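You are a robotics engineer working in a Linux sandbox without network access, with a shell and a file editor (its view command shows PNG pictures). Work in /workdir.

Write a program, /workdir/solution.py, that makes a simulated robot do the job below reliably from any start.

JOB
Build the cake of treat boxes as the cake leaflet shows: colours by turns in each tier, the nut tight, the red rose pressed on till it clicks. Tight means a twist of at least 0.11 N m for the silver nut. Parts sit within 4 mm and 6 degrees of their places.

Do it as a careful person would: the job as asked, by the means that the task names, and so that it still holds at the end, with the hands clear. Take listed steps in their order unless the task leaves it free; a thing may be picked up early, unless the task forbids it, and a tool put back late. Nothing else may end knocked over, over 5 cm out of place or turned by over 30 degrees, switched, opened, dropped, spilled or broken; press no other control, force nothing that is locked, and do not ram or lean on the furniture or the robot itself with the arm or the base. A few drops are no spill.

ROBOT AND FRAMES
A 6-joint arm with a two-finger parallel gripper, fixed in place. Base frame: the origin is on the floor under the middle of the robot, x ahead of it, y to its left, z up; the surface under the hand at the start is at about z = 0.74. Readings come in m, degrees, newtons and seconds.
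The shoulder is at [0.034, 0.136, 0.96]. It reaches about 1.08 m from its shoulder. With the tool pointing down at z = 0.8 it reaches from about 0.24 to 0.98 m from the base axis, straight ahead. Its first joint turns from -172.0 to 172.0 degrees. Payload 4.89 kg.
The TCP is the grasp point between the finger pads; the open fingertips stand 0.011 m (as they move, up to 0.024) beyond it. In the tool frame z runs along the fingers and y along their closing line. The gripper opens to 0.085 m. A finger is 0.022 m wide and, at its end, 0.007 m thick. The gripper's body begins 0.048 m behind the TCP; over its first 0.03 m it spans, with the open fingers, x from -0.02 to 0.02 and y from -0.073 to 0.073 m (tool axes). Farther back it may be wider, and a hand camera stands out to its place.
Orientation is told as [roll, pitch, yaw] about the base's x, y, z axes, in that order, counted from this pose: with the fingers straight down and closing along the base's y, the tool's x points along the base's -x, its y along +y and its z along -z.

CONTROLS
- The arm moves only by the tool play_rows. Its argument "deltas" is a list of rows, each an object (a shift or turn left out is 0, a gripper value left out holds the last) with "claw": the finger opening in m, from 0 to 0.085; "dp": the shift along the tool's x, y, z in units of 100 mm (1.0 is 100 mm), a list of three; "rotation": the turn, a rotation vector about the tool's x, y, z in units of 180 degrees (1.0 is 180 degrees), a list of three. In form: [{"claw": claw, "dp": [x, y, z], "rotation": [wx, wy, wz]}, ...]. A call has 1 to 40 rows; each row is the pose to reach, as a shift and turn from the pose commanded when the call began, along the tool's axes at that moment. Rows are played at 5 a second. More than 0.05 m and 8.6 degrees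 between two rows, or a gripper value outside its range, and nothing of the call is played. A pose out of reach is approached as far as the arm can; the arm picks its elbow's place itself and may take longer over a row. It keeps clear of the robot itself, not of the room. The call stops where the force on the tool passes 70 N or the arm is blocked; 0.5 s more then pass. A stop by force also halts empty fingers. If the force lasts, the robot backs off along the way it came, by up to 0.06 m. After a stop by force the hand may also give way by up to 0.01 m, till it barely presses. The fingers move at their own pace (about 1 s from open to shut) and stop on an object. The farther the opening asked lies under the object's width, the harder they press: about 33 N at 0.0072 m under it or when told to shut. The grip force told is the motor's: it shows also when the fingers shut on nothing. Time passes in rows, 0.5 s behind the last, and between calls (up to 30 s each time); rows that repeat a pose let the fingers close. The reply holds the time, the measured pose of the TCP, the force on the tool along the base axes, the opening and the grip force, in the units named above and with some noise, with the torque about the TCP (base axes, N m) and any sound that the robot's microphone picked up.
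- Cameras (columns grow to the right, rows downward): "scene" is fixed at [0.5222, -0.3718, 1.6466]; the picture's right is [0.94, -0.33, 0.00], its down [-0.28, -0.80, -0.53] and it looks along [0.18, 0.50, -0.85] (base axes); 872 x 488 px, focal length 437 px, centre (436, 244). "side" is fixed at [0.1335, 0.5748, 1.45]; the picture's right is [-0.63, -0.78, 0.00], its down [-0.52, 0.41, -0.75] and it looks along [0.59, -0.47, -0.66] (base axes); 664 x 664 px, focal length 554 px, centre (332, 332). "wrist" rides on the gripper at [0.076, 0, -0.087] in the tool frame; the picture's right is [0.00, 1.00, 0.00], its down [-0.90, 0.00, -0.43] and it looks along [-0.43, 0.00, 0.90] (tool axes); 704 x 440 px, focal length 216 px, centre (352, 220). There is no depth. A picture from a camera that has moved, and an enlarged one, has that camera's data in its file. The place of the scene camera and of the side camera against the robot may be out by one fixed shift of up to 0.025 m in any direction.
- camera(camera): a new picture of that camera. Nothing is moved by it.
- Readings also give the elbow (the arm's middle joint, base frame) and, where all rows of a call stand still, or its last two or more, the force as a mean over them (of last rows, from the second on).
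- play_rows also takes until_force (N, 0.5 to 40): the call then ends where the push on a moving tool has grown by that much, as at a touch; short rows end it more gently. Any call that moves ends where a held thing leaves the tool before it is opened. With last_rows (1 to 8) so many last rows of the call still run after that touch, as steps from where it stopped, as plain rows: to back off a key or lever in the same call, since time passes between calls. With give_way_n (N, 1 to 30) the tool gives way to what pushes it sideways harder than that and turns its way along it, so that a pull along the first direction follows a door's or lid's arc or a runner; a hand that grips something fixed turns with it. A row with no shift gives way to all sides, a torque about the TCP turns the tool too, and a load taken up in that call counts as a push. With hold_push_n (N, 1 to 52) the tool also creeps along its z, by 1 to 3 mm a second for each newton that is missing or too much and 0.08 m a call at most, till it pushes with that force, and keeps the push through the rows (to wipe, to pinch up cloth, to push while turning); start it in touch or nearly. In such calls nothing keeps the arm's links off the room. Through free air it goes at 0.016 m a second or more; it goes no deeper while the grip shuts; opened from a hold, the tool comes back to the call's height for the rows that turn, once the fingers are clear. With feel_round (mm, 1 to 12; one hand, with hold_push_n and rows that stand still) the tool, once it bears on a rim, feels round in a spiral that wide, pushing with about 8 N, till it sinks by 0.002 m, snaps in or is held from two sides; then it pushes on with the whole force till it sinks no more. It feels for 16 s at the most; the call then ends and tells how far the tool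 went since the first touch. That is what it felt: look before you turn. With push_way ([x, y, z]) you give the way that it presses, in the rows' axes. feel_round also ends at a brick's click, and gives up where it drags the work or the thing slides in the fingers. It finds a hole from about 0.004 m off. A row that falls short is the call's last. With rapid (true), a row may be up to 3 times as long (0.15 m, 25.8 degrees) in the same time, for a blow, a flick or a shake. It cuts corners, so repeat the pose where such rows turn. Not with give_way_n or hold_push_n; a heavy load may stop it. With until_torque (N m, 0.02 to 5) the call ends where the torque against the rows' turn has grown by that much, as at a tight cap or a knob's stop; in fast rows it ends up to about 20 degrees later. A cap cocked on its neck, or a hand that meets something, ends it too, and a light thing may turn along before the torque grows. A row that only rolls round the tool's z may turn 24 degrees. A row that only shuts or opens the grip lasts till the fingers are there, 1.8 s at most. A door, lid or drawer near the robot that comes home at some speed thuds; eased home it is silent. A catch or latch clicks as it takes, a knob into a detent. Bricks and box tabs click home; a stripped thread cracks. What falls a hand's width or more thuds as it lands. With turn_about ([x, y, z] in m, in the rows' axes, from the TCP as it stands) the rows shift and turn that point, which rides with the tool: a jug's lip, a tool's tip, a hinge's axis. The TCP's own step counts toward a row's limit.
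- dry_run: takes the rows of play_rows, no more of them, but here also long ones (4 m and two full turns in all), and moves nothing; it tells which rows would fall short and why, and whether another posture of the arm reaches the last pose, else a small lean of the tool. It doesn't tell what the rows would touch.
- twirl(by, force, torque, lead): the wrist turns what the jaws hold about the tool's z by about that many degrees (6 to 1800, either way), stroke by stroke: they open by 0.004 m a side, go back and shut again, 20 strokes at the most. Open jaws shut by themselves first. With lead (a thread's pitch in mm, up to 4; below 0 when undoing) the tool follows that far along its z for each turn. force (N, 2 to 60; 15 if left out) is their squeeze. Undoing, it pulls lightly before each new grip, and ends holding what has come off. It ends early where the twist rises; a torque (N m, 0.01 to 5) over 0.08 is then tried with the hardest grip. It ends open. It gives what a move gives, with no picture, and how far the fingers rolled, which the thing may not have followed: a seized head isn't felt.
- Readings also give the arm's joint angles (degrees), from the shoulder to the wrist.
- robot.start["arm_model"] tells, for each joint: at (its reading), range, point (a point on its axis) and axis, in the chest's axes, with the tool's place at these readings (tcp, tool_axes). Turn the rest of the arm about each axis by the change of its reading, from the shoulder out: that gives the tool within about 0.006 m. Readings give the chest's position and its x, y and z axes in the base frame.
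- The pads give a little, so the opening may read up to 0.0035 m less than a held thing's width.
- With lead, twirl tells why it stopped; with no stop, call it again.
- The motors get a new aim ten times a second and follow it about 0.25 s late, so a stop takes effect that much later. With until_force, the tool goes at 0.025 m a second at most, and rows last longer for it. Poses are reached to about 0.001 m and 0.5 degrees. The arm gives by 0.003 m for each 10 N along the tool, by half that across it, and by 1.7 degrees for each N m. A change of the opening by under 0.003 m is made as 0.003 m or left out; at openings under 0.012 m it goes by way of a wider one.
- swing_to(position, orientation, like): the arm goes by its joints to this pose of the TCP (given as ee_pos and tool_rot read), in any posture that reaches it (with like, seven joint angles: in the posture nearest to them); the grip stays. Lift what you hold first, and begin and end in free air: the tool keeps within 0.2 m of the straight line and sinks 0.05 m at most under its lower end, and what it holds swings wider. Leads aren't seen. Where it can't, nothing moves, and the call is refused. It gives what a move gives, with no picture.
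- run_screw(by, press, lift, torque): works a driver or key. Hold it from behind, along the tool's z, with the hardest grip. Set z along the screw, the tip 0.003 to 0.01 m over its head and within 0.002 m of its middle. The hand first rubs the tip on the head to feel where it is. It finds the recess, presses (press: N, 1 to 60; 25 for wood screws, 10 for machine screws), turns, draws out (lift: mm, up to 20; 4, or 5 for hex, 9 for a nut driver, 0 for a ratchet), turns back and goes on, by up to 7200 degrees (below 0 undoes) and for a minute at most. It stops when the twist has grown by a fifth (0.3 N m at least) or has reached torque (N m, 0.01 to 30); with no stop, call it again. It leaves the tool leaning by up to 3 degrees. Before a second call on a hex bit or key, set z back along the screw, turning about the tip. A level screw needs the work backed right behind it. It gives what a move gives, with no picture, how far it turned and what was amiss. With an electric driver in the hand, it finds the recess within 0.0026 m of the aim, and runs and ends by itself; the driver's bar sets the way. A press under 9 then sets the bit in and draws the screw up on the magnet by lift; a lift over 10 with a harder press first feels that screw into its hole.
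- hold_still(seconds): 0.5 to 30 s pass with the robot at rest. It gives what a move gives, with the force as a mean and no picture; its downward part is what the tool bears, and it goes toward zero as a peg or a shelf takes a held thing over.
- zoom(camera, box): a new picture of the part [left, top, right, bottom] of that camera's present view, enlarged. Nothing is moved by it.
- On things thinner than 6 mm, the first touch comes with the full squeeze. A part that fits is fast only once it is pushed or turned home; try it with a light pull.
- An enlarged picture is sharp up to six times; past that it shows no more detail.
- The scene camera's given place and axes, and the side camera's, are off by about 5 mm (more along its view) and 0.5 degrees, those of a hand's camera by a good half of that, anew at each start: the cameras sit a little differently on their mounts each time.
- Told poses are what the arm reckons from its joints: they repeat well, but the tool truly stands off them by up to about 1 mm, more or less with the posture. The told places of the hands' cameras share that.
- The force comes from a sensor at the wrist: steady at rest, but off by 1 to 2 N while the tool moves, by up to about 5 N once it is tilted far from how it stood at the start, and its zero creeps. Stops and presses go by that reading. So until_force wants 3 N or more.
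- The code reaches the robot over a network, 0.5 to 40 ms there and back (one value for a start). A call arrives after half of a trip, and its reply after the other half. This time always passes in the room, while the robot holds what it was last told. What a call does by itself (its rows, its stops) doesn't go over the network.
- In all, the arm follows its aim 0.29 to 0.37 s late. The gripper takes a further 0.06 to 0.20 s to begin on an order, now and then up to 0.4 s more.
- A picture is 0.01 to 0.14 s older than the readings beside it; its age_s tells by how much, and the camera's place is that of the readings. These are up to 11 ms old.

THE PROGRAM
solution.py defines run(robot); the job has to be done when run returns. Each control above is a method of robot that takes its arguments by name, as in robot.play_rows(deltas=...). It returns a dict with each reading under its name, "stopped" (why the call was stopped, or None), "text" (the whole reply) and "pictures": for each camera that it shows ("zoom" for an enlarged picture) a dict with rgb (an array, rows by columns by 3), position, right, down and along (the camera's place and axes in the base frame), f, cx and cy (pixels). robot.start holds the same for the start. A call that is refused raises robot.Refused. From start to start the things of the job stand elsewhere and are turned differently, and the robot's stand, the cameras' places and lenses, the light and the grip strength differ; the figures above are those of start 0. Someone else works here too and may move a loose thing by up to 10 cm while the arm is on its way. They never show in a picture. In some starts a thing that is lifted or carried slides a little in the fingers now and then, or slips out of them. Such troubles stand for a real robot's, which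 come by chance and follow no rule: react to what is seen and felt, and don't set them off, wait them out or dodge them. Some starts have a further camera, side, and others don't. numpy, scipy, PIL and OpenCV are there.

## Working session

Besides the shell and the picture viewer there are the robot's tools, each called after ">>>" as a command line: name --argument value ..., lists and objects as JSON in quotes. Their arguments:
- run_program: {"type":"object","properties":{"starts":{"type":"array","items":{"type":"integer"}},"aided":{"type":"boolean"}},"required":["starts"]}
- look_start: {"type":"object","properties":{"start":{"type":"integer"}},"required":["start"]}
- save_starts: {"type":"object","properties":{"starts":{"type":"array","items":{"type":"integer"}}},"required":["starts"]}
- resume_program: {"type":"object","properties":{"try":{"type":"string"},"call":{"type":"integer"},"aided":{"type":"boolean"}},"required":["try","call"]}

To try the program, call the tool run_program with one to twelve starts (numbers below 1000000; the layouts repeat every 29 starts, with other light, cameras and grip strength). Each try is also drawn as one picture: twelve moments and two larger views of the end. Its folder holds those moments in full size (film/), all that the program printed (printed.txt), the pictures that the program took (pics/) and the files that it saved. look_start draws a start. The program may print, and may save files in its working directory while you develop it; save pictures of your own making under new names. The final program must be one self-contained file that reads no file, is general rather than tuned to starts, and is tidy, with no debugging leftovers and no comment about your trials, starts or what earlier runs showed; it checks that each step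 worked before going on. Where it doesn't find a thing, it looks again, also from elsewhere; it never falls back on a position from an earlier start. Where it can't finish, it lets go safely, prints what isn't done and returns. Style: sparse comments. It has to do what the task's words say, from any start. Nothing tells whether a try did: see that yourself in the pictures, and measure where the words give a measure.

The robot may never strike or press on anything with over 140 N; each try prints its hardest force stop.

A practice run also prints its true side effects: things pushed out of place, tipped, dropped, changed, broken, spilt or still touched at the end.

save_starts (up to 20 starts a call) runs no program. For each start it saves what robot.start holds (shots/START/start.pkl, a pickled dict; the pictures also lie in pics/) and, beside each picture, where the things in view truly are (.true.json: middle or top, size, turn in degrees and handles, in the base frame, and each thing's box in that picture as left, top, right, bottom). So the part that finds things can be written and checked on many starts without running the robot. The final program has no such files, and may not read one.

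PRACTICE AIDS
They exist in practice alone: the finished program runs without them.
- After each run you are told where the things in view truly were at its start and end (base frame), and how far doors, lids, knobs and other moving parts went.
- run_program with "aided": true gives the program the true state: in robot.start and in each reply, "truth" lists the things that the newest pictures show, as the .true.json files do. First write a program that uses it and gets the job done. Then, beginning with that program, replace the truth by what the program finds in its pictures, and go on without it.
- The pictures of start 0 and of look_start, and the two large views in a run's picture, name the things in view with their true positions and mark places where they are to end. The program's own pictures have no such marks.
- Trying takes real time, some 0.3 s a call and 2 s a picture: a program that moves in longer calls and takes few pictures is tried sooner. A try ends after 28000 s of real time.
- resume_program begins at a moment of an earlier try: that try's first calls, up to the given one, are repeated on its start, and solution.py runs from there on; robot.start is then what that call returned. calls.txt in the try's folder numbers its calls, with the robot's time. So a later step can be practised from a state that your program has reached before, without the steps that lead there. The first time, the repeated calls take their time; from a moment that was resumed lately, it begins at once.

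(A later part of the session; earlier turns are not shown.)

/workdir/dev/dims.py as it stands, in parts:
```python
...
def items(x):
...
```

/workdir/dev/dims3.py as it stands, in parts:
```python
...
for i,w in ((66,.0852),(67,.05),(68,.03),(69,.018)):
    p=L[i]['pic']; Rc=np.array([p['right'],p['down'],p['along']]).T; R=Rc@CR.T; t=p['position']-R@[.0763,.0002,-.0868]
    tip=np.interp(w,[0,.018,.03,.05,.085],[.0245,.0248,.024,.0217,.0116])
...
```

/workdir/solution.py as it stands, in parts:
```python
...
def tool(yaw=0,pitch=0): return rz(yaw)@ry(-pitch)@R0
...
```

View /workdir/pics/a.png

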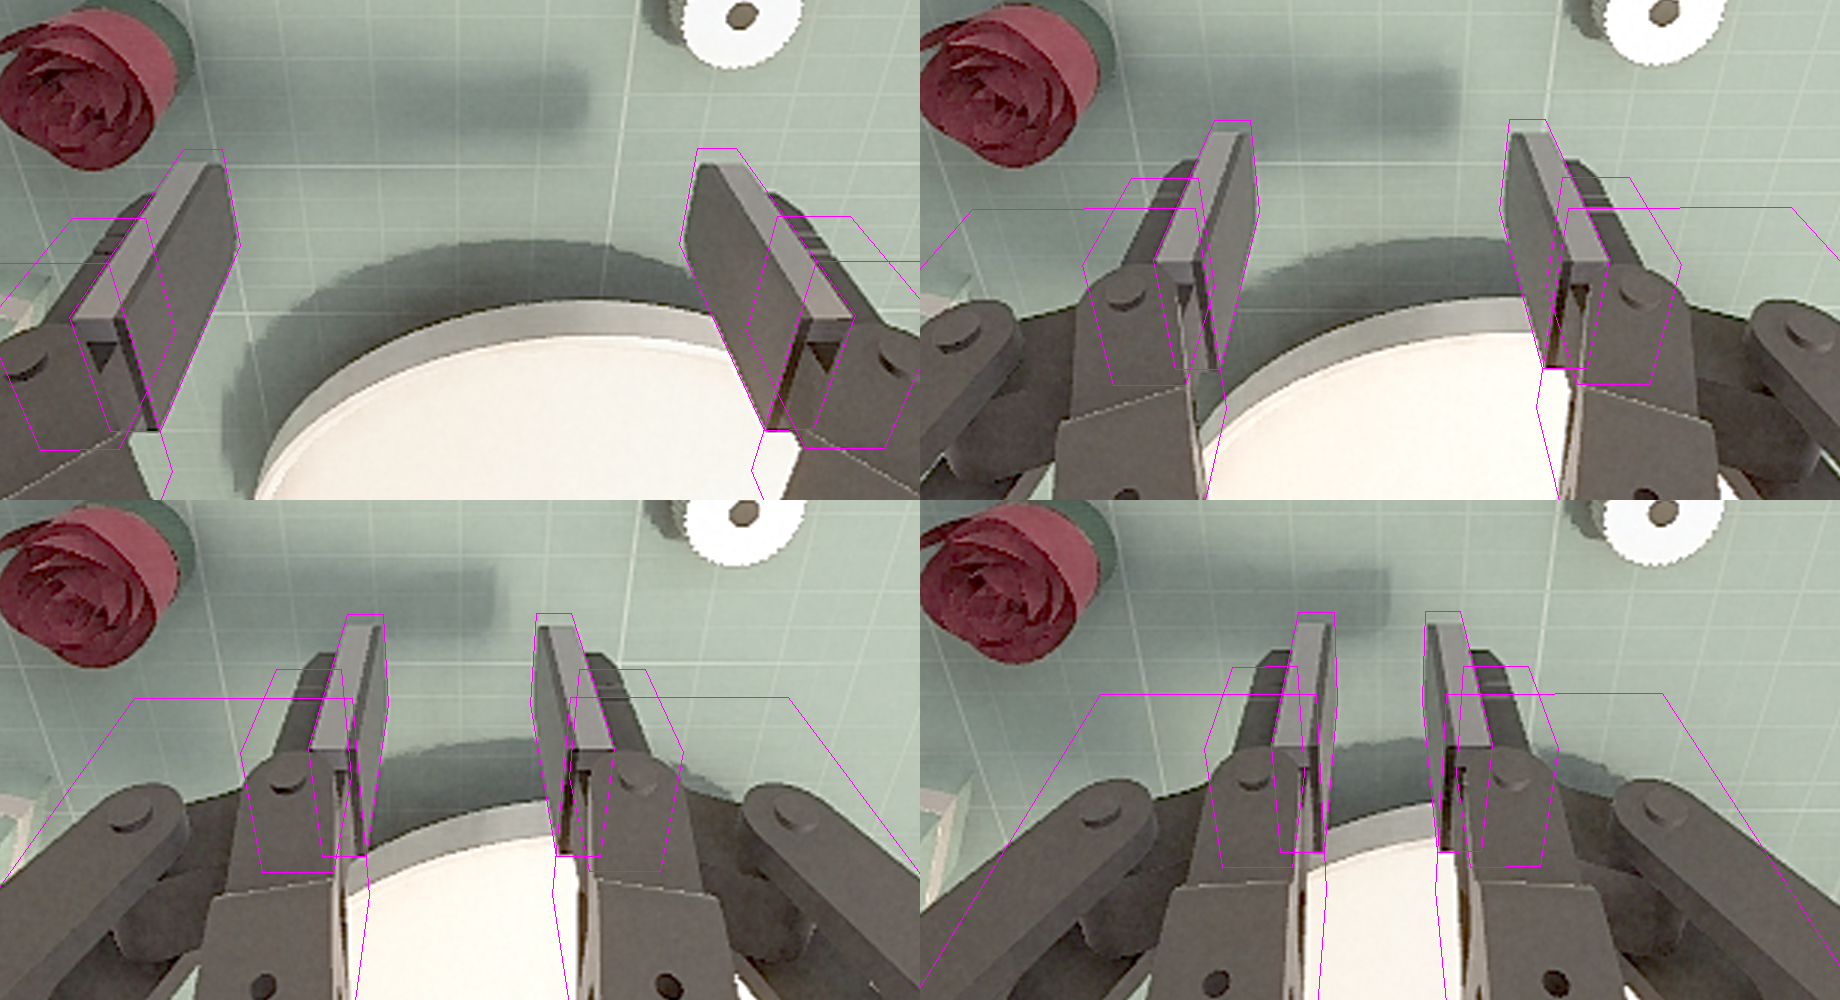

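```bash
cd /workdir; cat > dev/p1_geom.py <<'E'
"""Builds the two-tier cake of treat boxes that the leaflet shows.

Parts are found and measured by fitting their edges to pictures of the hand camera.
Poses are 4 x 4 matrices in the base frame; lengths are in m, angles in radians.
"""
import itertools

import cv2
import numpy as np
from numpy.linalg import inv, norm
from scipy.spatial.transform import Rotation

MM = 0.001
DEG = np.pi / 180
X, Y, Z = np.eye(3)


# ---------------------------------------------------------------- poses

def rot(vector):
    return Rotation.from_rotvec(vector).as_matrix()


def rotvec(matrix):
    return Rotation.from_matrix(matrix).as_rotvec()


def frame(p=(0, 0, 0), R=np.eye(3)):
    T = np.eye(4)
    T[:3, :3], T[:3, 3] = R, p
    return T


def apply(T, points):
    return points @ T[:3, :3].T + T[:3, 3]


def shifted(T, by):
    return frame(T[:3, 3] + by, T[:3, :3])


def wrap(angle):
    return (angle + np.pi) % (2 * np.pi) - np.pi


def flat(angle):
    return np.array([np.cos(angle), np.sin(angle), 0.0])


def swing(axis):
    """The smallest turn that takes the vertical to this axis, as a rotation vector."""
    across = np.array([-axis[1], axis[0], 0.0])
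    return across * np.arctan2(norm(across), axis[2]) / norm(across) if norm(across) > 1e-9 else np.pi * X * (axis[2] < 0)


def tilt(T):
    return norm(swing(T[:3, 2]))


def yaw(T):
    level = rot(-swing(T[:3, 2])) @ T[:3, :3]
    return np.arctan2(level[1, 0], level[0, 0])


def apart(A, B):
    return norm(A[:2, 3] - B[:2, 3])


# ---------------------------------------------------------------- shapes

class Prism:
    """A convex prism along z, with sample points on the edges that show in a picture."""

    def __init__(self, outline, low, high, top=0.0, bottom=0.0, sides=0.0, rings=()):
        side = np.roll(outline, -1, 0) - outline
        length = norm(side, axis=1)
        along = np.c_[side / length[:, None], np.zeros(len(side))]
        count = len(outline)
        self.normals = np.vstack([np.cross(along, Z), -Z, Z])
        self.offsets = np.r_[(self.normals[:count, :2] * outline).sum(1), -low, high]
        self.corners = np.vstack([np.c_[outline, np.full(count, z)] for z in (low, high)])
        ends = np.r_[0, np.cumsum(length)]
        step = np.clip(ends[-1] / 70, 1.6 * MM, 4.5 * MM)
        rows = []  # point, tangent, the two faces, sharp, weight
        for s in np.arange(step / 2, ends[-1], step):
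            k = np.searchsorted(ends, s) - 1
            at = outline[k] + along[k, :2] * (s - ends[k])
            rows += [[*at, low, *along[k], k, count, 1, bottom], [*at, high, *along[k], k, count + 1, 1, top]]
        for k, z in itertools.product(range(count), np.arange(low + step / 2, high, step)):
            rows.append([*outline[k], z, *Z, k, (k - 1) % count, along[k] @ along[k - 1] < 0.9, sides])
        for radius, upper in rings:
            for a in np.linspace(0, 2 * np.pi, int(np.clip(radius / MM * 1.5, 24, 120)), endpoint=False):
                rows.append([*(radius * flat(a) + Z * (high if upper else low)), *flat(a + np.pi / 2),
                             count + upper, count + upper, 1, 1.0])
        self.samples = np.array([row for row in rows if row[9] > 0], float).reshape(-1, 10)

    def edges(self, eye):
        s = self.samples
        height = self.normals @ eye - self.offsets
        a, b = height[s[:, 6].astype(int)], height[s[:, 7].astype(int)]
        return s[np.where(s[:, 8] > 0, np.maximum(a, b) > 0.07 * norm(eye), a * b < 0)]

    def hides(self, points, eye):
        start = points @ self.normals.T - self.offsets + 0.5 * MM
        rate = (eye - points) @ self.normals.T
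        cross = -start / np.where(np.abs(rate) < 1e-12, 1e-12, rate)
        return np.where(rate < 0, cross, 0).max(1).clip(0) < np.where(rate >= 0, cross, 1).min(1).clip(None, 1)

    def distance(self, points):
        return (points @ self.normals.T - self.offsets).max(1)


def drum(radius, low, high, **drawn):
    angles = np.linspace(0, 2 * np.pi, 96 if radius > 0.03 else 40, endpoint=False)
    return Prism(radius * 1.0005 * np.c_[np.cos(angles), np.sin(angles)], low, high, **drawn)


def block(x, y, z):
    return Prism(np.array([[x[0], y[0]], [x[1], y[0]], [x[1], y[1]], [x[0], y[1]]]), *z)


class Kind:
    """A kind of part. Its origin is on its underside, below the place where it is gripped."""

    def __init__(self, name, solids, patches, width=0.0, grip=0.0, trim=(), count=1, orbit=None):
        self.name, self.solids, self.trim, self.count = name, solids, list(trim), count
        self.width, self.grip = width, grip  # the width gripped and the fingertips' height
        self.orbit = orbit  # a box's origin is this far from the cake's axis; None for round parts
        self.patches = {colour: np.array(rows, float) for colour, rows in patches.items()}  # point, normal
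        self.corners = np.vstack([solid.corners for solid in solids])
        self.height = self.corners[:, 2].max()
        self.middle = (self.corners.min(0) + self.corners.max(0)) / 2
        self.radius = norm(self.corners[:, :2], axis=1).max()

    def edges(self, eye):
        """Points, tangents and weights of the edges seen from eye, in the part's frame."""
        found = []
        for piece in self.solids + self.trim:
            s = piece.edges(eye)
            for other in self.solids:
                if other is not piece and len(s):
                    s = s[~other.hides(s[:, :3], eye)]
            found.append(s)
        s = np.vstack(found)
        return s[:, :3], s[:, 3:6], s[:, 9]

    def hides(self, points, eye):
        return np.any([solid.hides(points, eye) for solid in self.solids], 0)

    def colours(self, eye):
        """For each colour, the points seen from eye that should show it."""
        seen = {}
        for colour, rows in self.patches.items():
            rows = rows[((eye - rows[:, :3]) * rows[:, 3:]).sum(1) > 0.25 * norm(eye)]
            points = rows[:, :3]
            points = points[~self.hides(points, eye)]
            if len(points):
                seen[colour] = points
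        return seen

    def distance(self, points):
        return np.min([solid.distance(points) for solid in self.solids], 0)


def face_patch(radius, z, up=1, count=8):
    return [[*(radius * flat(a) + z * Z), *(up * Z)] for a in np.arange(count) * 2 * np.pi / count]


def wall_patch(radius, *heights):
    return [[*(radius * flat(a) + z * Z), *flat(a)] for a in np.arange(12) * np.pi / 6 for z in heights]


def wedge(name, colour, bloom, slices, outer, high, orbit, handle):
    half = np.pi / slices

    def outline(inset):
        gap, radius, tip = 0.45 * MM + inset, outer - inset, 9.75 * MM + inset
        reach = half - np.arcsin(gap / radius)
        nose = tip * np.tan(half) - gap / np.cos(half)
        arc = [radius * flat(a)[:2] for a in np.linspace(-reach, reach, 15)]
        return np.array([[tip, -nose], *arc, [tip, nose]]) - [orbit, 0]

    body = Prism(outline(0.35 * MM), 0, high - 0.2 * MM, bottom=0.4, sides=0.4)
    lid = Prism(outline(0), high - 5 * MM, high, top=1.0)
    ribbon = Prism(outline(0.1 * MM), 0.3 * high, 0.3 * high + 6 * MM, top=0.3, bottom=0.3)
    ribbon.samples[:, 7] = ribbon.samples[:, 6]
    grid = np.array([[x, y, high - 2.5 * MM] for x in np.arange(-orbit, outer - orbit, outer / 14)
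                     for y in np.arange(-5, 6) * outer / 14])
    grid = grid[(grid @ lid.normals[:-2].T - lid.offsets[:-2]).max(1) < -3 * MM]
    skin = [[x, y, high, *Z] for x, y, _ in grid if np.hypot(x, y) > handle + 4.5 * MM]
    skin += [[x, y, 0, *-Z] for x, y, _ in grid[::2]]
    for *at, _, face, _, _, _ in lid.samples[::4, [0, 1, 2, 6, 7, 8, 9]]:
        skin += [[*at, z * high, *lid.normals[int(face)]] for z in (0.15, 0.75)]
    marks = face_patch(0.5 * handle, high + 13 * MM, count=5) + wall_patch(handle, high + 7 * MM)
    return Kind(name, [body, lid, drum(handle + 0.5 * MM, high, high + 15 * MM)], {colour: skin, bloom: marks},
                2 * handle, high + 1.5 * MM, [ribbon], slices // 2, orbit)


FLOOR, ROD_TOP, SMALL_FLOOR = 26 * MM, 144 * MM, 3 * MM

STAND = Kind("large plate", [drum(88 * MM, 22.5 * MM, 33 * MM, top=1.0, bottom=0.3), drum(3 * MM, FLOOR, ROD_TOP),
                             drum(60 * MM, 0, 22.5 * MM)],
             {"white": face_patch(70 * MM, 33 * MM, count=16) + face_patch(40 * MM, 33 * MM)})
COLUMN = Kind("column", [drum(9 * MM, 0, 43 * MM, top=1.0, bottom=0.5, sides=0.7,
                              rings=[(3.5 * MM, True), (3.5 * MM, False)])],
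              {"white": face_patch(6.2 * MM, 43 * MM) + face_patch(6.2 * MM, 0, -1)
               + wall_patch(9 * MM, 6 * MM, 16 * MM, 27 * MM, 37 * MM)}, 18 * MM, 31 * MM)
PLATE = Kind("small plate", [drum(56 * MM, 0, 9 * MM, top=1.0, bottom=0.3),
                             drum(9 * MM, 9 * MM, 50 * MM, top=0.7, sides=0.3, rings=[(3.5 * MM, True)])],
             {"white": face_patch(42 * MM, 9 * MM, count=12) + face_patch(42 * MM, 0, -1, 12)
              + face_patch(6.2 * MM, 50 * MM)}, 18 * MM, 32 * MM)
NUT = Kind("silver nut", [drum(11.8 * MM, 0, 12 * MM, top=1.0, bottom=0.3, sides=0.2,
                               rings=[(3.3 * MM, True), (3.3 * MM, False)])],
           {"steel": face_patch(7.5 * MM, 12 * MM) + face_patch(7.5 * MM, 0, -1)}, 23.6 * MM, 2 * MM)
ROSE = Kind("red rose", [drum(14 * MM, 0, 11 * MM, top=1.0, bottom=1.0, sides=1.0),
                         drum(14.4 * MM, 11 * MM, 26 * MM, top=0.4, sides=0.5)],
            {"red": face_patch(5 * MM, 26 * MM) + face_patch(11 * MM, 26 * MM) + wall_patch(14.4 * MM, 15 * MM, 21 * MM),
             "leaf": wall_patch(14 * MM, 3 * MM, 8 * MM) + face_patch(9 * MM, 0, -1)}, 28 * MM, 3 * MM)
PINK = wedge("large pink box", "pink", "red", 8, 82.3 * MM, 40 * MM, 68 * MM, 7.5 * MM)
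BLUE = wedge("large blue box", "blue", "ivory", 8, 82.3 * MM, 40 * MM, 68 * MM, 7.5 * MM)
GREEN = wedge("small green box", "green", "coral", 6, 51.8 * MM, 30 * MM, 39 * MM, 6.5 * MM)
CREAM = wedge("small cream box", "cream", "navy", 6, 51.8 * MM, 30 * MM, 39 * MM, 6.5 * MM)

# Ranges of log(red / green) and log(blue / green), counted from the mat's colour.
COLOURS = {"mat": (-0.08, 0.05, -0.05, 0.07), "green": (-0.08, 0.09, -0.07, 0.05), "blue": (0.05, 0.22, 0.25, 0.55),
           "pink": (0.28, 0.75, 0.12, 0.28), "cream": (0.18, 0.33, -0.08, 0.06), "white": (0.1, 0.3, 0.02, 0.17),
           "ivory": (0.15, 0.45, -0.2, 0.17), "steel": (0.09, 0.4, -0.06, 0.18), "red": (0.8, 3.0, 0.0, 0.7),
           "coral": (0.5, 1.5, 0.05, 0.5), "navy": (-0.05, 0.35, 0.33, 1.5), "leaf": (-0.8, -0.1, -0.35, 0.05)}


class Thing:
    def __init__(self, kind, pose, score=1.0):
        self.kind, self.pose, self.score = kind, pose, score

    @property
    def middle(self):
        return apply(self.pose, self.kind.middle)

    def distance(self, points):
        return self.kind.distance(apply(inv(self.pose), points))
E
cat > dev/p2_vis.py <<'E'


# ---------------------------------------------------------------- seeing

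MOUNT = frame([76.3 * MM, 0.15 * MM, -86.8 * MM], rot(90 * DEG * Z) @ rot(-25.5 * DEG * X))  # camera in the tool frame
CELL = 1 * MM  # a pixel of a plan
BINS = 8  # edge directions in a plan


def fingertip(opening):
    """How far the fingertips stand beyond the TCP."""
    return np.interp(opening, [0, 0.018, 0.03, 0.05, 0.07, 0.085], [0.024, 0.0243, 0.0235, 0.0212, 0.0163, 0.0111])


def finger_boxes(opening):
    tip, y = fingertip(opening), opening / 2
    boxes = [((-0.011, 0.011), (y, y + 0.007), (tip - 0.038, tip)),
             ((-0.011, 0.011), (y + 0.005, y + 0.014), (tip - 0.04, tip - 0.013)),
             ((-0.018, 0.018), (y, y + 0.03), (-0.08, tip - 0.04))]
    return [np.array(list(itertools.product(*box))) * [1, side, 1] for box in boxes for side in (-1, 1)]


def chroma(logs):
    return logs[..., [0, 2]] - logs[..., 1:2]


def likeness(colour, tints):
    """How well these chroma values, counted from the mat's, suit a colour: 0 to 1."""
    low, high = np.array(COLOURS[colour], np.float32).reshape(2, 2).T
    off = np.maximum(np.maximum(low - tints, tints - high), 0)
    return np.exp(-0.5 * (off ** 2).sum(-1) / 0.035 ** 2)


def sample(image, uv):
    uv = uv.astype(np.float32)
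    return cv2.remap(image, uv[..., 0], uv[..., 1], cv2.INTER_LINEAR)


class Lens:
    """What is known of the hand camera: its error on the mount and the colour in which it shows the mat."""

    def __init__(self):
        self.error = np.eye(4)
        self.mat = np.zeros(2, np.float32)


class View:
    """A picture of the hand camera."""

    def __init__(self, picture, opening, lens):
        self.lens, self.f = lens, picture["f"]
        self.centre = np.array([picture["cx"], picture["cy"]]) - 0.5
        axes = np.array([picture["right"], picture["down"], picture["along"]]).T
        self.tool = frame(picture["position"], rot(rotvec(axes))) @ inv(MOUNT)
        self.logs = np.log(cv2.GaussianBlur(np.asarray(picture["rgb"], np.float32), (0, 0), 0.8) + 8)
        self.clear = np.zeros(self.logs.shape[:2], np.float32)
        self.clear[4:-4, 4:-4] = 1
        palm = np.array(list(itertools.product((-0.03, 0.03), (-0.075, 0.075), (-0.08, -0.04))))
        for box in finger_boxes(opening) + [palm]:
            hull = cv2.convexHull(self.project(apply(self.tool, box)).clip(-9999, 9999).astype(np.int32))
            cv2.fillConvexPoly(self.clear, hull, 0)
            cv2.polylines(self.clear, [hull], True, 0, 1 + int(self.f / 60))

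    @property
    def camera(self):
        return self.tool @ self.lens.error @ MOUNT

    @property
    def eye(self):
        return self.camera[:3, 3]

    def pixels(self, points):
        return points[..., :2] / np.maximum(points[..., 2:], 1e-3) * self.f + self.centre

    def project(self, points):
        return self.pixels(apply(inv(self.camera), points))

    def on_level(self, uv, z):
        rays = np.c_[(uv - self.centre) / self.f, np.ones(len(uv))] @ self.camera[:3, :3].T
        return self.eye + rays * (z - self.eye[2]) / np.minimum(rays[:, 2:], -0.05)

    def shows(self, points, others=()):
        shown = sample(self.clear, self.project(points)[None])[0] > 0.99
        for other in others:
            back = inv(other.pose)
            shown &= ~other.kind.hides(apply(back, points), apply(back, self.eye))
        return shown

    def crossings(self, uv, normals, reach):
        """The picture's edges along these normals: offsets in pixels and strengths from 0 to 1."""
        steps = np.arange(-reach - 2, reach + 3)
        line = uv[:, None] + normals[:, None] * steps[:, None]
        tangents = (normals[:, ::-1] * [1, -1])[:, None]
        profile = sum(sample(self.logs, line + k * tangents) for k in (-1.5, 0, 1.5)) / 3
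        # Halfway between the logarithm and plain brightness, so that blur shifts an edge little.
        slope = norm(profile[:, 2:] - profile[:, :-2], axis=2) * np.exp(0.7 * (profile[:, 1:-1].mean(2) - 4.8))
        before, peak, after = slope[:, :-2], slope[:, 1:-1], slope[:, 2:]
        is_peak = (peak >= before) & (peak > after) & (sample(self.clear, line[:, 2:-2]) > 0.99)
        offsets = steps[2:-2] + is_peak * 0.5 * (before - after) / np.minimum(before - 2 * peak + after, -1e-9)
        return offsets, is_peak * peak ** 2 / (peak ** 2 + 0.07 ** 2)


def seen_edges(kind, pose, view, others=()):
    """The part's edges that a view shows, with their pixels and normals."""
    points, tangents, weights = kind.edges(apply(inv(pose), view.eye))
    if len(points):
        shown = view.shows(apply(pose, points), others)
        points, tangents, weights = points[shown], tangents[shown], weights[shown]
    uv = view.project(apply(pose, points))
    run = view.project(apply(pose, points + 1e-4 * tangents)) - uv
    return points, weights, uv, run[:, ::-1] * [1, -1] / (norm(run, axis=1, keepdims=True) + 1e-12)


def solve(kind, views, state, spread, reach, others=()):
    """Fits the numbers x for which state(x), a part's pose and the camera's error, lays its edges on the pictures'.

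    spread is the doubt in each number beforehand, reach how far off an edge may lie.
    """
    x = np.zeros(len(spread))
    for blur in (reach, max(reach / 3, 0.5 * MM), 0.4 * MM):
        pose, error = state(x)
        nudged = [state(x + 1e-5 * e) for e in np.eye(len(x))]
        rows = []
        for view in views:
            view.lens.error = error
            points, weights, uv, normals = seen_edges(kind, pose, view, others)
            if len(points) < 8:
                continue
            pixel = norm(apply(pose, kind.middle) - view.eye) / view.f
            moved = np.array([view.pixels(apply(inv(view.tool @ e @ MOUNT) @ T, points)) for T, e in nudged])
            slopes = ((moved - uv) * normals).sum(2).T * pixel / 1e-5
            offsets, strengths = view.crossings(uv, normals, int(np.ceil(2.2 * blur / pixel)) + 2)
            trust = weights / max(weights.sum(), 40) / (0.06 * MM + 0.1 * pixel) ** 2
            rows.append((slopes, offsets * pixel, strengths, trust, pixel))
        change = np.zeros(len(x))
        for width in blur * 0.8 ** np.arange(6):
            lhs, rhs = np.diag(spread ** -2.0), -x / spread ** 2
            for slopes, offsets, strengths, trust, pixel in rows:
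                near = strengths * np.exp(-0.5 * ((offsets - (slopes @ change)[:, None]) / max(width, 0.8 * pixel)) ** 2)
                total = near.sum(1) + 1e-9
                weighted = slopes.T * trust * total / (total + 0.2)
                lhs, rhs = lhs + weighted @ slopes, rhs + weighted @ ((near * offsets).sum(1) / total)
            change = np.linalg.solve(lhs, rhs)
        x = x + change
    pose, error = state(x)
    for view in views:
        view.lens.error = error
    return pose


def fit(kind, pose, views, shift=3 * MM, rise=2 * MM, lean=5 * DEG, spin=10 * DEG, reach=2 * MM, others=()):
    """The pose near this one that suits the views best."""
    middle = apply(pose, kind.middle)
    error = views[0].lens.error

    def state(x):
        return frame(middle + x[:3], rot(x[3:])) @ shifted(pose, -middle), error

    return solve(kind, views, state, np.array([shift, shift, rise, lean, lean, spin]), reach, others)


def agreement(kind, pose, views, others=()):
    """How far the views bear out the part's edges and its colours at this pose, each from 0 to 1."""
    edges, weight, colours = 0.0, 0.0, {}
    for view in views:
        points, weights, uv, normals = seen_edges(kind, pose, view, others)
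        if len(points) < 8:
            continue
        pixel = norm(apply(pose, kind.middle) - view.eye) / view.f
        slack = max(0.9, (0.8 if kind is ROSE else 0.45) * MM / pixel)
        offsets, strengths = view.crossings(uv, normals, int(2 * slack) + 2)
        edges += weights @ (np.sqrt(strengths) * np.exp(-0.5 * (offsets / slack) ** 4)).max(1)
        weight += weights.sum()
        for colour, spots in kind.colours(apply(inv(pose), view.eye)).items():
            spots = apply(pose, spots)
            tints = chroma(sample(view.logs, view.project(spots)[None])[0]) - view.lens.mat
            colours.setdefault(colour, []).extend(likeness(colour, tints)[view.shows(spots, others)])
    means = [np.mean(values) for values in colours.values() if len(values)]
    return edges / max(weight, 15), np.prod(np.add(means, 0.02)) ** (1 / len(means)) if means else 0.0


class Plan:
    """A view redrawn as seen from straight above, for trying many poses at once."""

    def __init__(self, view, low, high, level):
        self.view, self.low, self.level = view, np.asarray(low), level
        x, y = np.meshgrid(*[np.arange(a, b, CELL) for a, b in zip(low, high)], indexing="ij")
        uv = view.project(np.dstack([x, y, np.full_like(x, level)]))
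        shrink = CELL * view.f / norm(np.r_[np.add(low, high) / 2, level] - view.eye)
        logs = sample(cv2.GaussianBlur(view.logs, (0, 0), max(0.3, 0.45 * shrink)), uv)
        self.clear = cv2.erode((sample(view.clear, uv) > 0.99).astype(np.float32), np.ones((3, 3)), borderValue=0)
        self.tints = chroma(logs) - view.lens.mat
        self.maps = {}
        dx, dy = np.gradient(logs, axis=(0, 1))
        slopes = [norm(dx * np.cos(a) + dy * np.sin(a), axis=2) for a in np.arange(BINS) * np.pi / BINS]
        edges = []
        for k in range(BINS):
            clean = np.maximum(slopes[k] - 1.2 * slopes[k - BINS // 2], 0).astype(np.float32)
            edges.append(cv2.GaussianBlur(clean ** 2 / (clean ** 2 + 0.04 ** 2) * self.clear, (0, 0), 0.9))
        self.edges = np.array(edges)

    def colour(self, name):
        if name not in self.maps:
            self.maps[name] = likeness(name, self.tints) * self.clear
        return self.maps[name]

    def index(self, places, points):
        """The flat pixel indices of these points when they are shifted to each of the places."""
        eye = self.view.eye
        scale = ((eye[2] - self.level) / (eye[2] - points[:, 2]) / CELL).astype(np.float32)
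        rest = ((eye[:2] - self.low) / CELL + points[:, :2] * scale[:, None] + 0.5).astype(np.float32)
        places = (places - eye[:2]).astype(np.float32)
        i, j = [(places[:, k, None] * scale + rest[:, k]).astype(np.int32).clip(0, self.clear.shape[k] - 1) for k in (0, 1)]
        return i * self.clear.shape[1] + j

    def propose(self, kind, places, rests, most):
        """The likeliest poses of a part with its middle over one of the places, lying as one of rests does."""
        colour = next(iter(kind.patches))
        near = cv2.blur(self.colour(colour), (13, 13)).ravel()
        middle = np.mean([apply(rest, kind.middle)[2] for rest in rests])
        places = places[near[self.index(places, np.array([[0, 0, (middle + apply(rests[0], kind.corners)[:, 2].max()) / 2]]))[:, 0]] > 0.15]
        if not len(places):
            return []
        rests = [shifted(rest, -apply(rest, kind.middle) * [1, 1, 0]) for rest in rests]
        scores = np.zeros((len(rests), len(places)), np.float32)
        for score, rest in zip(scores, rests):
            eye = apply(inv(rest), 100 * Z)
            suits = [self.colour(name).ravel()[self.index(places, apply(rest, spots))].mean(1) + 0.02
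                     for name, spots in kind.colours(eye).items()]
            suits = np.prod(suits, 0) ** (1 / max(len(suits), 1)) * np.ones(len(places))
            hopeful = suits > 0.35
            points, tangents, weights = kind.edges(eye)
            run = tangents @ rest[:3, :3].T
            bins = np.round((np.arctan2(run[:, 1], run[:, 0]) + np.pi / 2) / np.pi * BINS).astype(int) % BINS
            found = self.edges.ravel()[self.index(places[hopeful], apply(rest, points)) + bins * self.clear.size]
            score[hopeful] = suits[hopeful] * (found @ weights) / weights.sum()
        proposals = []
        while len(proposals) < most and scores.max() > 0.12:
            k, n = np.unravel_index(scores.argmax(), scores.shape)
            proposals.append(Thing(kind, shifted(rests[k], [*places[n], 0]), scores[k, n]))
            scores[:, norm(places - places[n], axis=1) < 0.012 + 0.3 * kind.radius] = 0
        return proposals


def grid(low, high, step=2 * MM):
    return np.dstack(np.meshgrid(*[np.arange(a, b, step) for a, b in zip(low, high)])).reshape(-1, 2)


def upright(kind, level):
    turns = np.arange(0, 360, 7.5) * DEG if kind.orbit else [0]
    return [frame(level * Z, rot(a * Z)) for a in turns]
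E
cat > dev/p3_arm.py <<'E'


# ---------------------------------------------------------------- moving

DOWN = np.diag([-1.0, 1.0, -1.0])


def hand(heading=0.0, lean=0.0):
    """The tool's axes with the camera looking toward heading and the fingers leaning that way."""
    return rot(heading * Z) @ rot(-lean * Y) @ DOWN


class Trouble(Exception):
    """A step did not go as planned."""


class Slipped(Trouble):
    """The held part has left the fingers."""


class Arm:
    def __init__(self, robot):
        self.robot, self.lens = robot, Lens()
        self.biases = [np.zeros(6)]  # the hand camera's account of the tool's pose less the readings'
        self.holding = False
        self.read(robot.start)
        model = robot.start["arm_model"]
        joints = np.array(model["point"]) + robot.start["chest position"]
        across = np.array(model["axis"][1])
        links = np.diff(joints[[1, 3, 4]], axis=0)
        self.base = np.r_[joints[0, :2], joints[1, 2]]
        self.span = norm(links - np.outer(links @ across, across), axis=1).sum()
        self.offset = (joints[5] - self.base) @ across
        self.wrist = norm(joints[6] - joints[5] - ((joints[6] - joints[5]) @ self.pose[:3, 2]) * self.pose[:3, 2])
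        self.length = (self.pose[:3, 3] - joints[5]) @ self.pose[:3, 2]

    def read(self, reply):
        self.reply = reply
        self.told = frame(reply["ee_pos"], Rotation.from_euler("xyz", reply["tool_rot"], degrees=True).as_matrix() @ DOWN)
        bias = np.median(self.biases[-15:], 0)
        self.pose = frame(self.told[:3, 3] + bias[:3], rot(bias[3:]) @ self.told[:3, :3])
        self.opening = reply["width"]
        self.force = np.array(reply["contact_force"])
        return reply

    def bearing(self, T):
        """The first joint's angle at this pose of the tool."""
        to = T[:3, 3] - self.length * T[:3, 2] - self.base
        return np.arctan2(to[1], to[0]) - np.arcsin(np.clip(self.offset / max(norm(to[:2]), 1e-6), -1, 1))

    def reaches(self, T, spare=0.012):
        across = flat(self.bearing(T) + np.pi / 2)
        axis = np.cross(across, T[:3, 2])
        if norm(axis) < 0.35:
            return False
        axis /= norm(axis)
        to = T[:3, 3] - self.length * T[:3, 2] + self.wrist * axis - self.base
        roll = np.arccos(np.clip(axis @ T[:3, 0], -1, 1))
        return 0.22 < norm(to - (to @ across) * across) < self.span - spare and roll < 166 * DEG

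    def angles(self, T):
        """The tool's lean as a rotation vector, and its heading within the wrist's range."""
        level = frame(R=T[:3, :3] @ DOWN)
        bearing = self.bearing(T)
        return swing(level[:3, 2]), bearing + wrap(yaw(level) - bearing)

    def path(self, goals, step):
        poses = [self.pose]
        for goal in goals:
            start = poses[-1]
            (lean0, heading0), (lean1, heading1) = self.angles(start), self.angles(goal)
            turn = np.hypot(norm(lean1 - lean0), heading1 - heading0) + 0.2 * min(norm(lean1 - lean0), abs(heading1 - heading0))
            count = int(np.ceil(max(norm(goal[:3, 3] - start[:3, 3]) / step, turn / (7.5 * DEG), 1)))
            for t in np.arange(1, count + 1) / count:
                R = rot(lean0 + t * (lean1 - lean0)) @ hand(heading0 + t * (heading1 - heading0))
                poses.append(frame(start[:3, 3] + t * (goal[:3, 3] - start[:3, 3]), R))
        return poses[1:]

    def play(self, poses, claw=None, **options):
        rows = []
        for pose in poses:
            relative = inv(self.pose) @ pose
            rows.append({"dp": (relative[:3, 3] * 10).tolist(), "rotation": (rotvec(relative[:3, :3]) / np.pi).tolist()})
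        if claw is not None:
            rows[0]["claw"] = float(claw)
        return self.read(self.robot.play_rows(deltas=rows, **options))["stopped"]

    def go(self, *goals, claw=None, step=0.04):
        """Moves through free air by way of the goals."""
        poses = self.path(goals, step)
        poses.append(poses[-1])
        while poses:
            count = 1
            while count < min(len(poses), 40) and norm(rotvec(self.pose[:3, :3].T @ poses[count][:3, :3])) < 170 * DEG:
                count += 1
            stopped = self.play(poses[:count], claw)
            if stopped:
                raise Trouble(f"the arm was stopped: {stopped}")
            poses, claw = poses[count:], None

    def look(self, point=None, size=None):
        """A picture of the hand camera; with a point, enlarged to show so much height around it."""
        if point is None:
            picture = self.robot.camera(camera="wrist")["pictures"]["wrist"]
        else:
            whole = self.robot.start["pictures"]["wrist"]
            extent = np.array(whole["rgb"].shape[1::-1], float)
            at = apply(inv(self.pose @ MOUNT), np.asarray(point))
            half = extent / 2 * np.clip(size / max(at[2], 0.02) * whole["f"] / extent[1], 1 / 6, 1)
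            centre = np.clip(at[:2] / max(at[2], 0.02) * whole["f"] + extent / 2, half, extent - half)
            box = [int(v) for v in np.r_[centre - half, centre + half]]
            picture = self.robot.zoom(camera="wrist", box=box)["pictures"]["zoom"]
        view = View(picture, self.opening, self.lens)
        self.biases.append(np.r_[view.tool[:3, 3] - self.told[:3, 3], rotvec(view.tool[:3, :3] @ self.told[:3, :3].T)])
        self.pose = view.tool
        return view

    def vantage(self, point, distance, heading=0.0, lean=0.0, ahead=0.0):
        """A pose whose camera sees the point from this distance, that angle ahead of the tool's axis."""
        for extra in np.arange(0, 50, 5) * DEG:
            R = rot(-extra * flat(self.bearing(frame(point, DOWN)) + np.pi / 2)) @ hand(heading, lean)
            T = frame(point - R @ (MOUNT[:3, 3] + distance * np.array([-np.sin(ahead), 0, np.cos(ahead)])), R)
            if self.reaches(T):
                break
        return T
E
cat > dev/hook.py <<'E'


import pickle as _pickle, time as _time, traceback as _tb
class _Spy:
    def __init__(s, robot):
        s._r = robot; s.start = robot.start; s.Refused = robot.Refused; s._log = [("start", {}, s._pack(robot.start))]
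    def _pack(s, r):
        r = dict(r)
        if "pictures" in r:
            r["pictures"] = {k: {a: (cv2.imencode(".png", b)[1] if a == "rgb" else b) for a, b in v.items()} for k, v in r["pictures"].items() if k in ("wrist", "zoom")}
        return r
    def __getattr__(s, name):
        fn = getattr(s._r, name)
        def call(**kw):
            r = fn(**kw); s._log.append((name, kw, s._pack(r))); return r
        return call
_run = run
def run(robot):
    spy = _Spy(robot)
    try:
        _run(spy)
    except BaseException:
        print(_tb.format_exc())
    finally:
        _pickle.dump(spy._log, open("log.pkl", "wb"))
E
cat > dev/t_survey.py <<'E'


def find_mat(view):
    tints = cv2.GaussianBlur(chroma(view.logs), (0, 0), 1)
    usable = (view.clear > 0) & (view.logs[..., 1] > 4)
    def largest(mask):
        count, labels, stats, _ = cv2.connectedComponentsWithStats(cv2.morphologyEx(mask.astype(np.uint8), cv2.MORPH_OPEN, np.ones((3, 3))))
        return labels == 1 + stats[1:, cv2.CC_STAT_AREA].argmax()
    view.lens.mat = np.median(tints[largest(usable & (tints[..., 0] < -0.05))], 0)
    mask = largest(usable & (likeness("mat", tints - view.lens.mat) > 0.5))
    P = view.on_level(np.argwhere(mask)[:, ::-1], 0.75)[:, :2]
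    return np.percentile(P, 0.1, 0), np.percentile(P, 99.9, 0)

def run(robot):
    arm = Arm(robot)
    print(arm.span, arm.offset, arm.wrist, arm.length, arm.base)
    arm.go(frame([0.70, 0.05, 1.12], hand()))
    view = arm.look()
    low, high = find_mat(view); print(low, high, arm.lens.mat)
    plan = Plan(view, low - 0.03, high + 0.03, 0.783)
    st = plan.propose(STAND, grid(low, high), upright(STAND, 0.75), 1)[0]
    c = fit(STAND, st.pose, [view], lean=0.001)[:3, 3]; print(c, st.score)
    mid = (low + high) / 2
    for k in (1, 0, -1):
        P = np.array([mid[0], mid[1] + k * 0.26, 0.76])
        T = arm.vantage(P, 0.42, ahead=6 * DEG); arm.go(T); arm.look(P, 0.50); print(T[:3,3], tilt(frame(R=T[:3,:3]@DOWN))/DEG, arm.reply['joint angles'])
    for h in (-80, 80):
        T = arm.vantage(c + 0.04 * Z, 0.28, h * DEG, 15 * DEG, 15 * DEG); arm.go(T); arm.look(c + 0.04 * Z, 0.22); print(T[:3,3], arm.reply['joint angles'])
    T = arm.vantage(c + 0.04 * Z, 0.30, 0, 0, 0); arm.go(T); arm.look(c + 0.04 * Z, 0.22)
    P = c + [0.22, -0.11, 0.05]
    arm.go(arm.vantage(P, 0.3, 0, 25 * DEG, 25 * DEG)); arm.look(P, 0.2)
E
cat dev/p1_geom.py dev/p2_vis.py dev/p3_arm.py dev/t_survey.py dev/hook.py > solution.py
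python3 - <<'E'
import pickle,time
exec(open('solution.py').read())
for s in range(20):
    d=pickle.load(open(f'shots/{s}/start.pkl','rb'))
    class R: start=d
    a=Arm(R)
    t=time.time()
    v=View(d['pictures']['wrist'],d['width'],a.lens); low,high=find_mat(v)
    plan=Plan(v,low-.03,high+.03,.783); st=plan.propose(STAND,grid(low,high),upright(STAND,.75),1)
    c=fit(STAND,st[0].pose,[v],lean=.001) if st else np.eye(4)
    print(s,np.round([a.span,a.offset,a.wrist,a.length,a.bearing(a.pose)/DEG],4),d['joint angles'][0],a.reaches(a.pose),low.round(3),high.round(3),c[:3,3].round(4),st and round(st[0].score,2),np.round(agreement(STAND,c,[v]),2),round(time.time()-t,2))
E
```

```text
0 [ 0.817   0.134   0.1001  0.242  10.8062] 10.8 True [ 0.533 -0.265] [0.883 0.525] [0.746  0.1331 0.7519] 0.7 [0.85 1.02] 0.17
1 [  0.817    0.134    0.0999   0.2421 -14.0735] -14.0 True [ 0.534 -0.43 ] [0.833 0.379] [ 0.7302 -0.0316  0.7517] 0.46 [0.54 1.02] 0.11
2 [ 0.817   0.134   0.1     0.2422 -2.0738] -2.1 True [ 0.436 -0.372] [0.775 0.421] [0.6423 0.0289 0.7506] 0.89 [0.94 1.02] 0.12
3 [ 0.817   0.134   0.1002  0.242  15.3791] 15.4 True [ 0.439 -0.331] [0.663 0.47 ] [0. 0. 0.] [] [0.24 1.02] 0.07
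4 [  0.817    0.134    0.1001   0.2421 -18.1489] -18.1 True [ 0.474 -0.315] [0.831 0.476] [0.695  0.0809 0.7518] 0.71 [0.91 1.02] 0.1
5 [  0.817    0.134    0.0999   0.2423 -13.1172] -13.2 True [ 0.59  -0.367] [0.907 0.433] [0.7978 0.0334 0.7503] 0.72 [0.73 1.02] 0.09
6 [  0.817    0.1339   0.1      0.2421 -13.9925] -14.1 True [ 0.637 -0.31 ] [0.85  0.475] [0. 0. 0.] [] [0. 0.] 0.06
7 [ 0.817   0.134   0.1001  0.2422 30.6491] 30.6 True [ 0.492 -0.405] [0.717 0.175] [0. 0. 0.] [] [0.19 1.02] 0.05
8 [  0.817   0.134   0.1     0.242 -37.624] -37.7 True [ 0.536 -0.36 ] [0.782 0.423] [0. 0. 0.] [] [0.2  1.01] 0.07
9 [  0.817    0.134    0.1001   0.2418 -47.3148] -47.3 True [ 0.637 -0.414] [0.845 0.372] [0. 0. 0.] [] [0.22 1.02] 0.06
10 [0.8171 0.134  0.1001 0.2419 7.801 ] 7.8 True [ 0.573 -0.355] [0.818 0.419] [0. 0. 0.] [] [0.32 0.  ] 0.07
11 [  0.8169   0.134    0.1001   0.2422 -20.545 ] -20.6 True [ 0.56  -0.313] [0.93  0.482] [0.7818 0.064  0.7516] 0.46 [0.54 1.02] 0.12
12 [  0.8169   0.134    0.1      0.242  -16.3009] -16.3 True [ 0.44  -0.312] [0.78  0.473] [0.6469 0.0813 0.7489] 0.97 [0.97 1.02] 0.1
13 [  0.8171   0.134    0.0999   0.2421 -58.9267] -58.9 True [ 0.583 -0.029] [0.71  0.432] [0. 0. 0.] [] [0.23 0.99] 0.04
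14 [  0.817    0.134    0.1      0.2423 -46.692 ] -46.7 True [ 0.587 -0.317] [0.72  0.291] [0. 0. 0.] [] [0.18 1.02] 0.04
15 [  0.8171   0.134    0.1001   0.242  -32.6009] -32.6 True [ 0.457 -0.413] [0.832 0.379] [ 0.6941 -0.0181  0.7519] 0.69 [0.89 1.02] 0.12
16 [ 0.817   0.134   0.0999  0.2419 -8.3664] -8.4 True [ 0.488 -0.322] [0.837 0.479] [0.6967 0.0796 0.7495] 0.85 [0.77 1.02] 0.11
17 [ 0.8169  0.134   0.1     0.2421 46.8806] 46.9 True [ 0.463 -0.3  ] [0.748 0.381] [0. 0. 0.] [] [0.16 1.02] 0.07
18 [ 0.817   0.134   0.1     0.2419 34.7211] 34.7 True [ 0.486 -0.309] [0.764 0.473] [0. 0. 0.] [] [0.27 1.02] 0.08
19 [  0.8171   0.134    0.1      0.2421 -36.5901] -36.6 True [ 0.44  -0.267] [0.699 0.522] [0. 0. 0.] [] [0.14 1.02] 0.07
```

```bash
cd /workdir; sed -i 's/^    spy = _Spy(robot)/    import sys; sys.stdout = open("out.txt", "w", buffering=1)\n    spy = _Spy(robot)/' dev/hook.py; cat dev/p1_geom.py dev/p2_vis.py dev/p3_arm.py dev/t_survey.py dev/hook.py > solution.py
```

```text
(no output)
```

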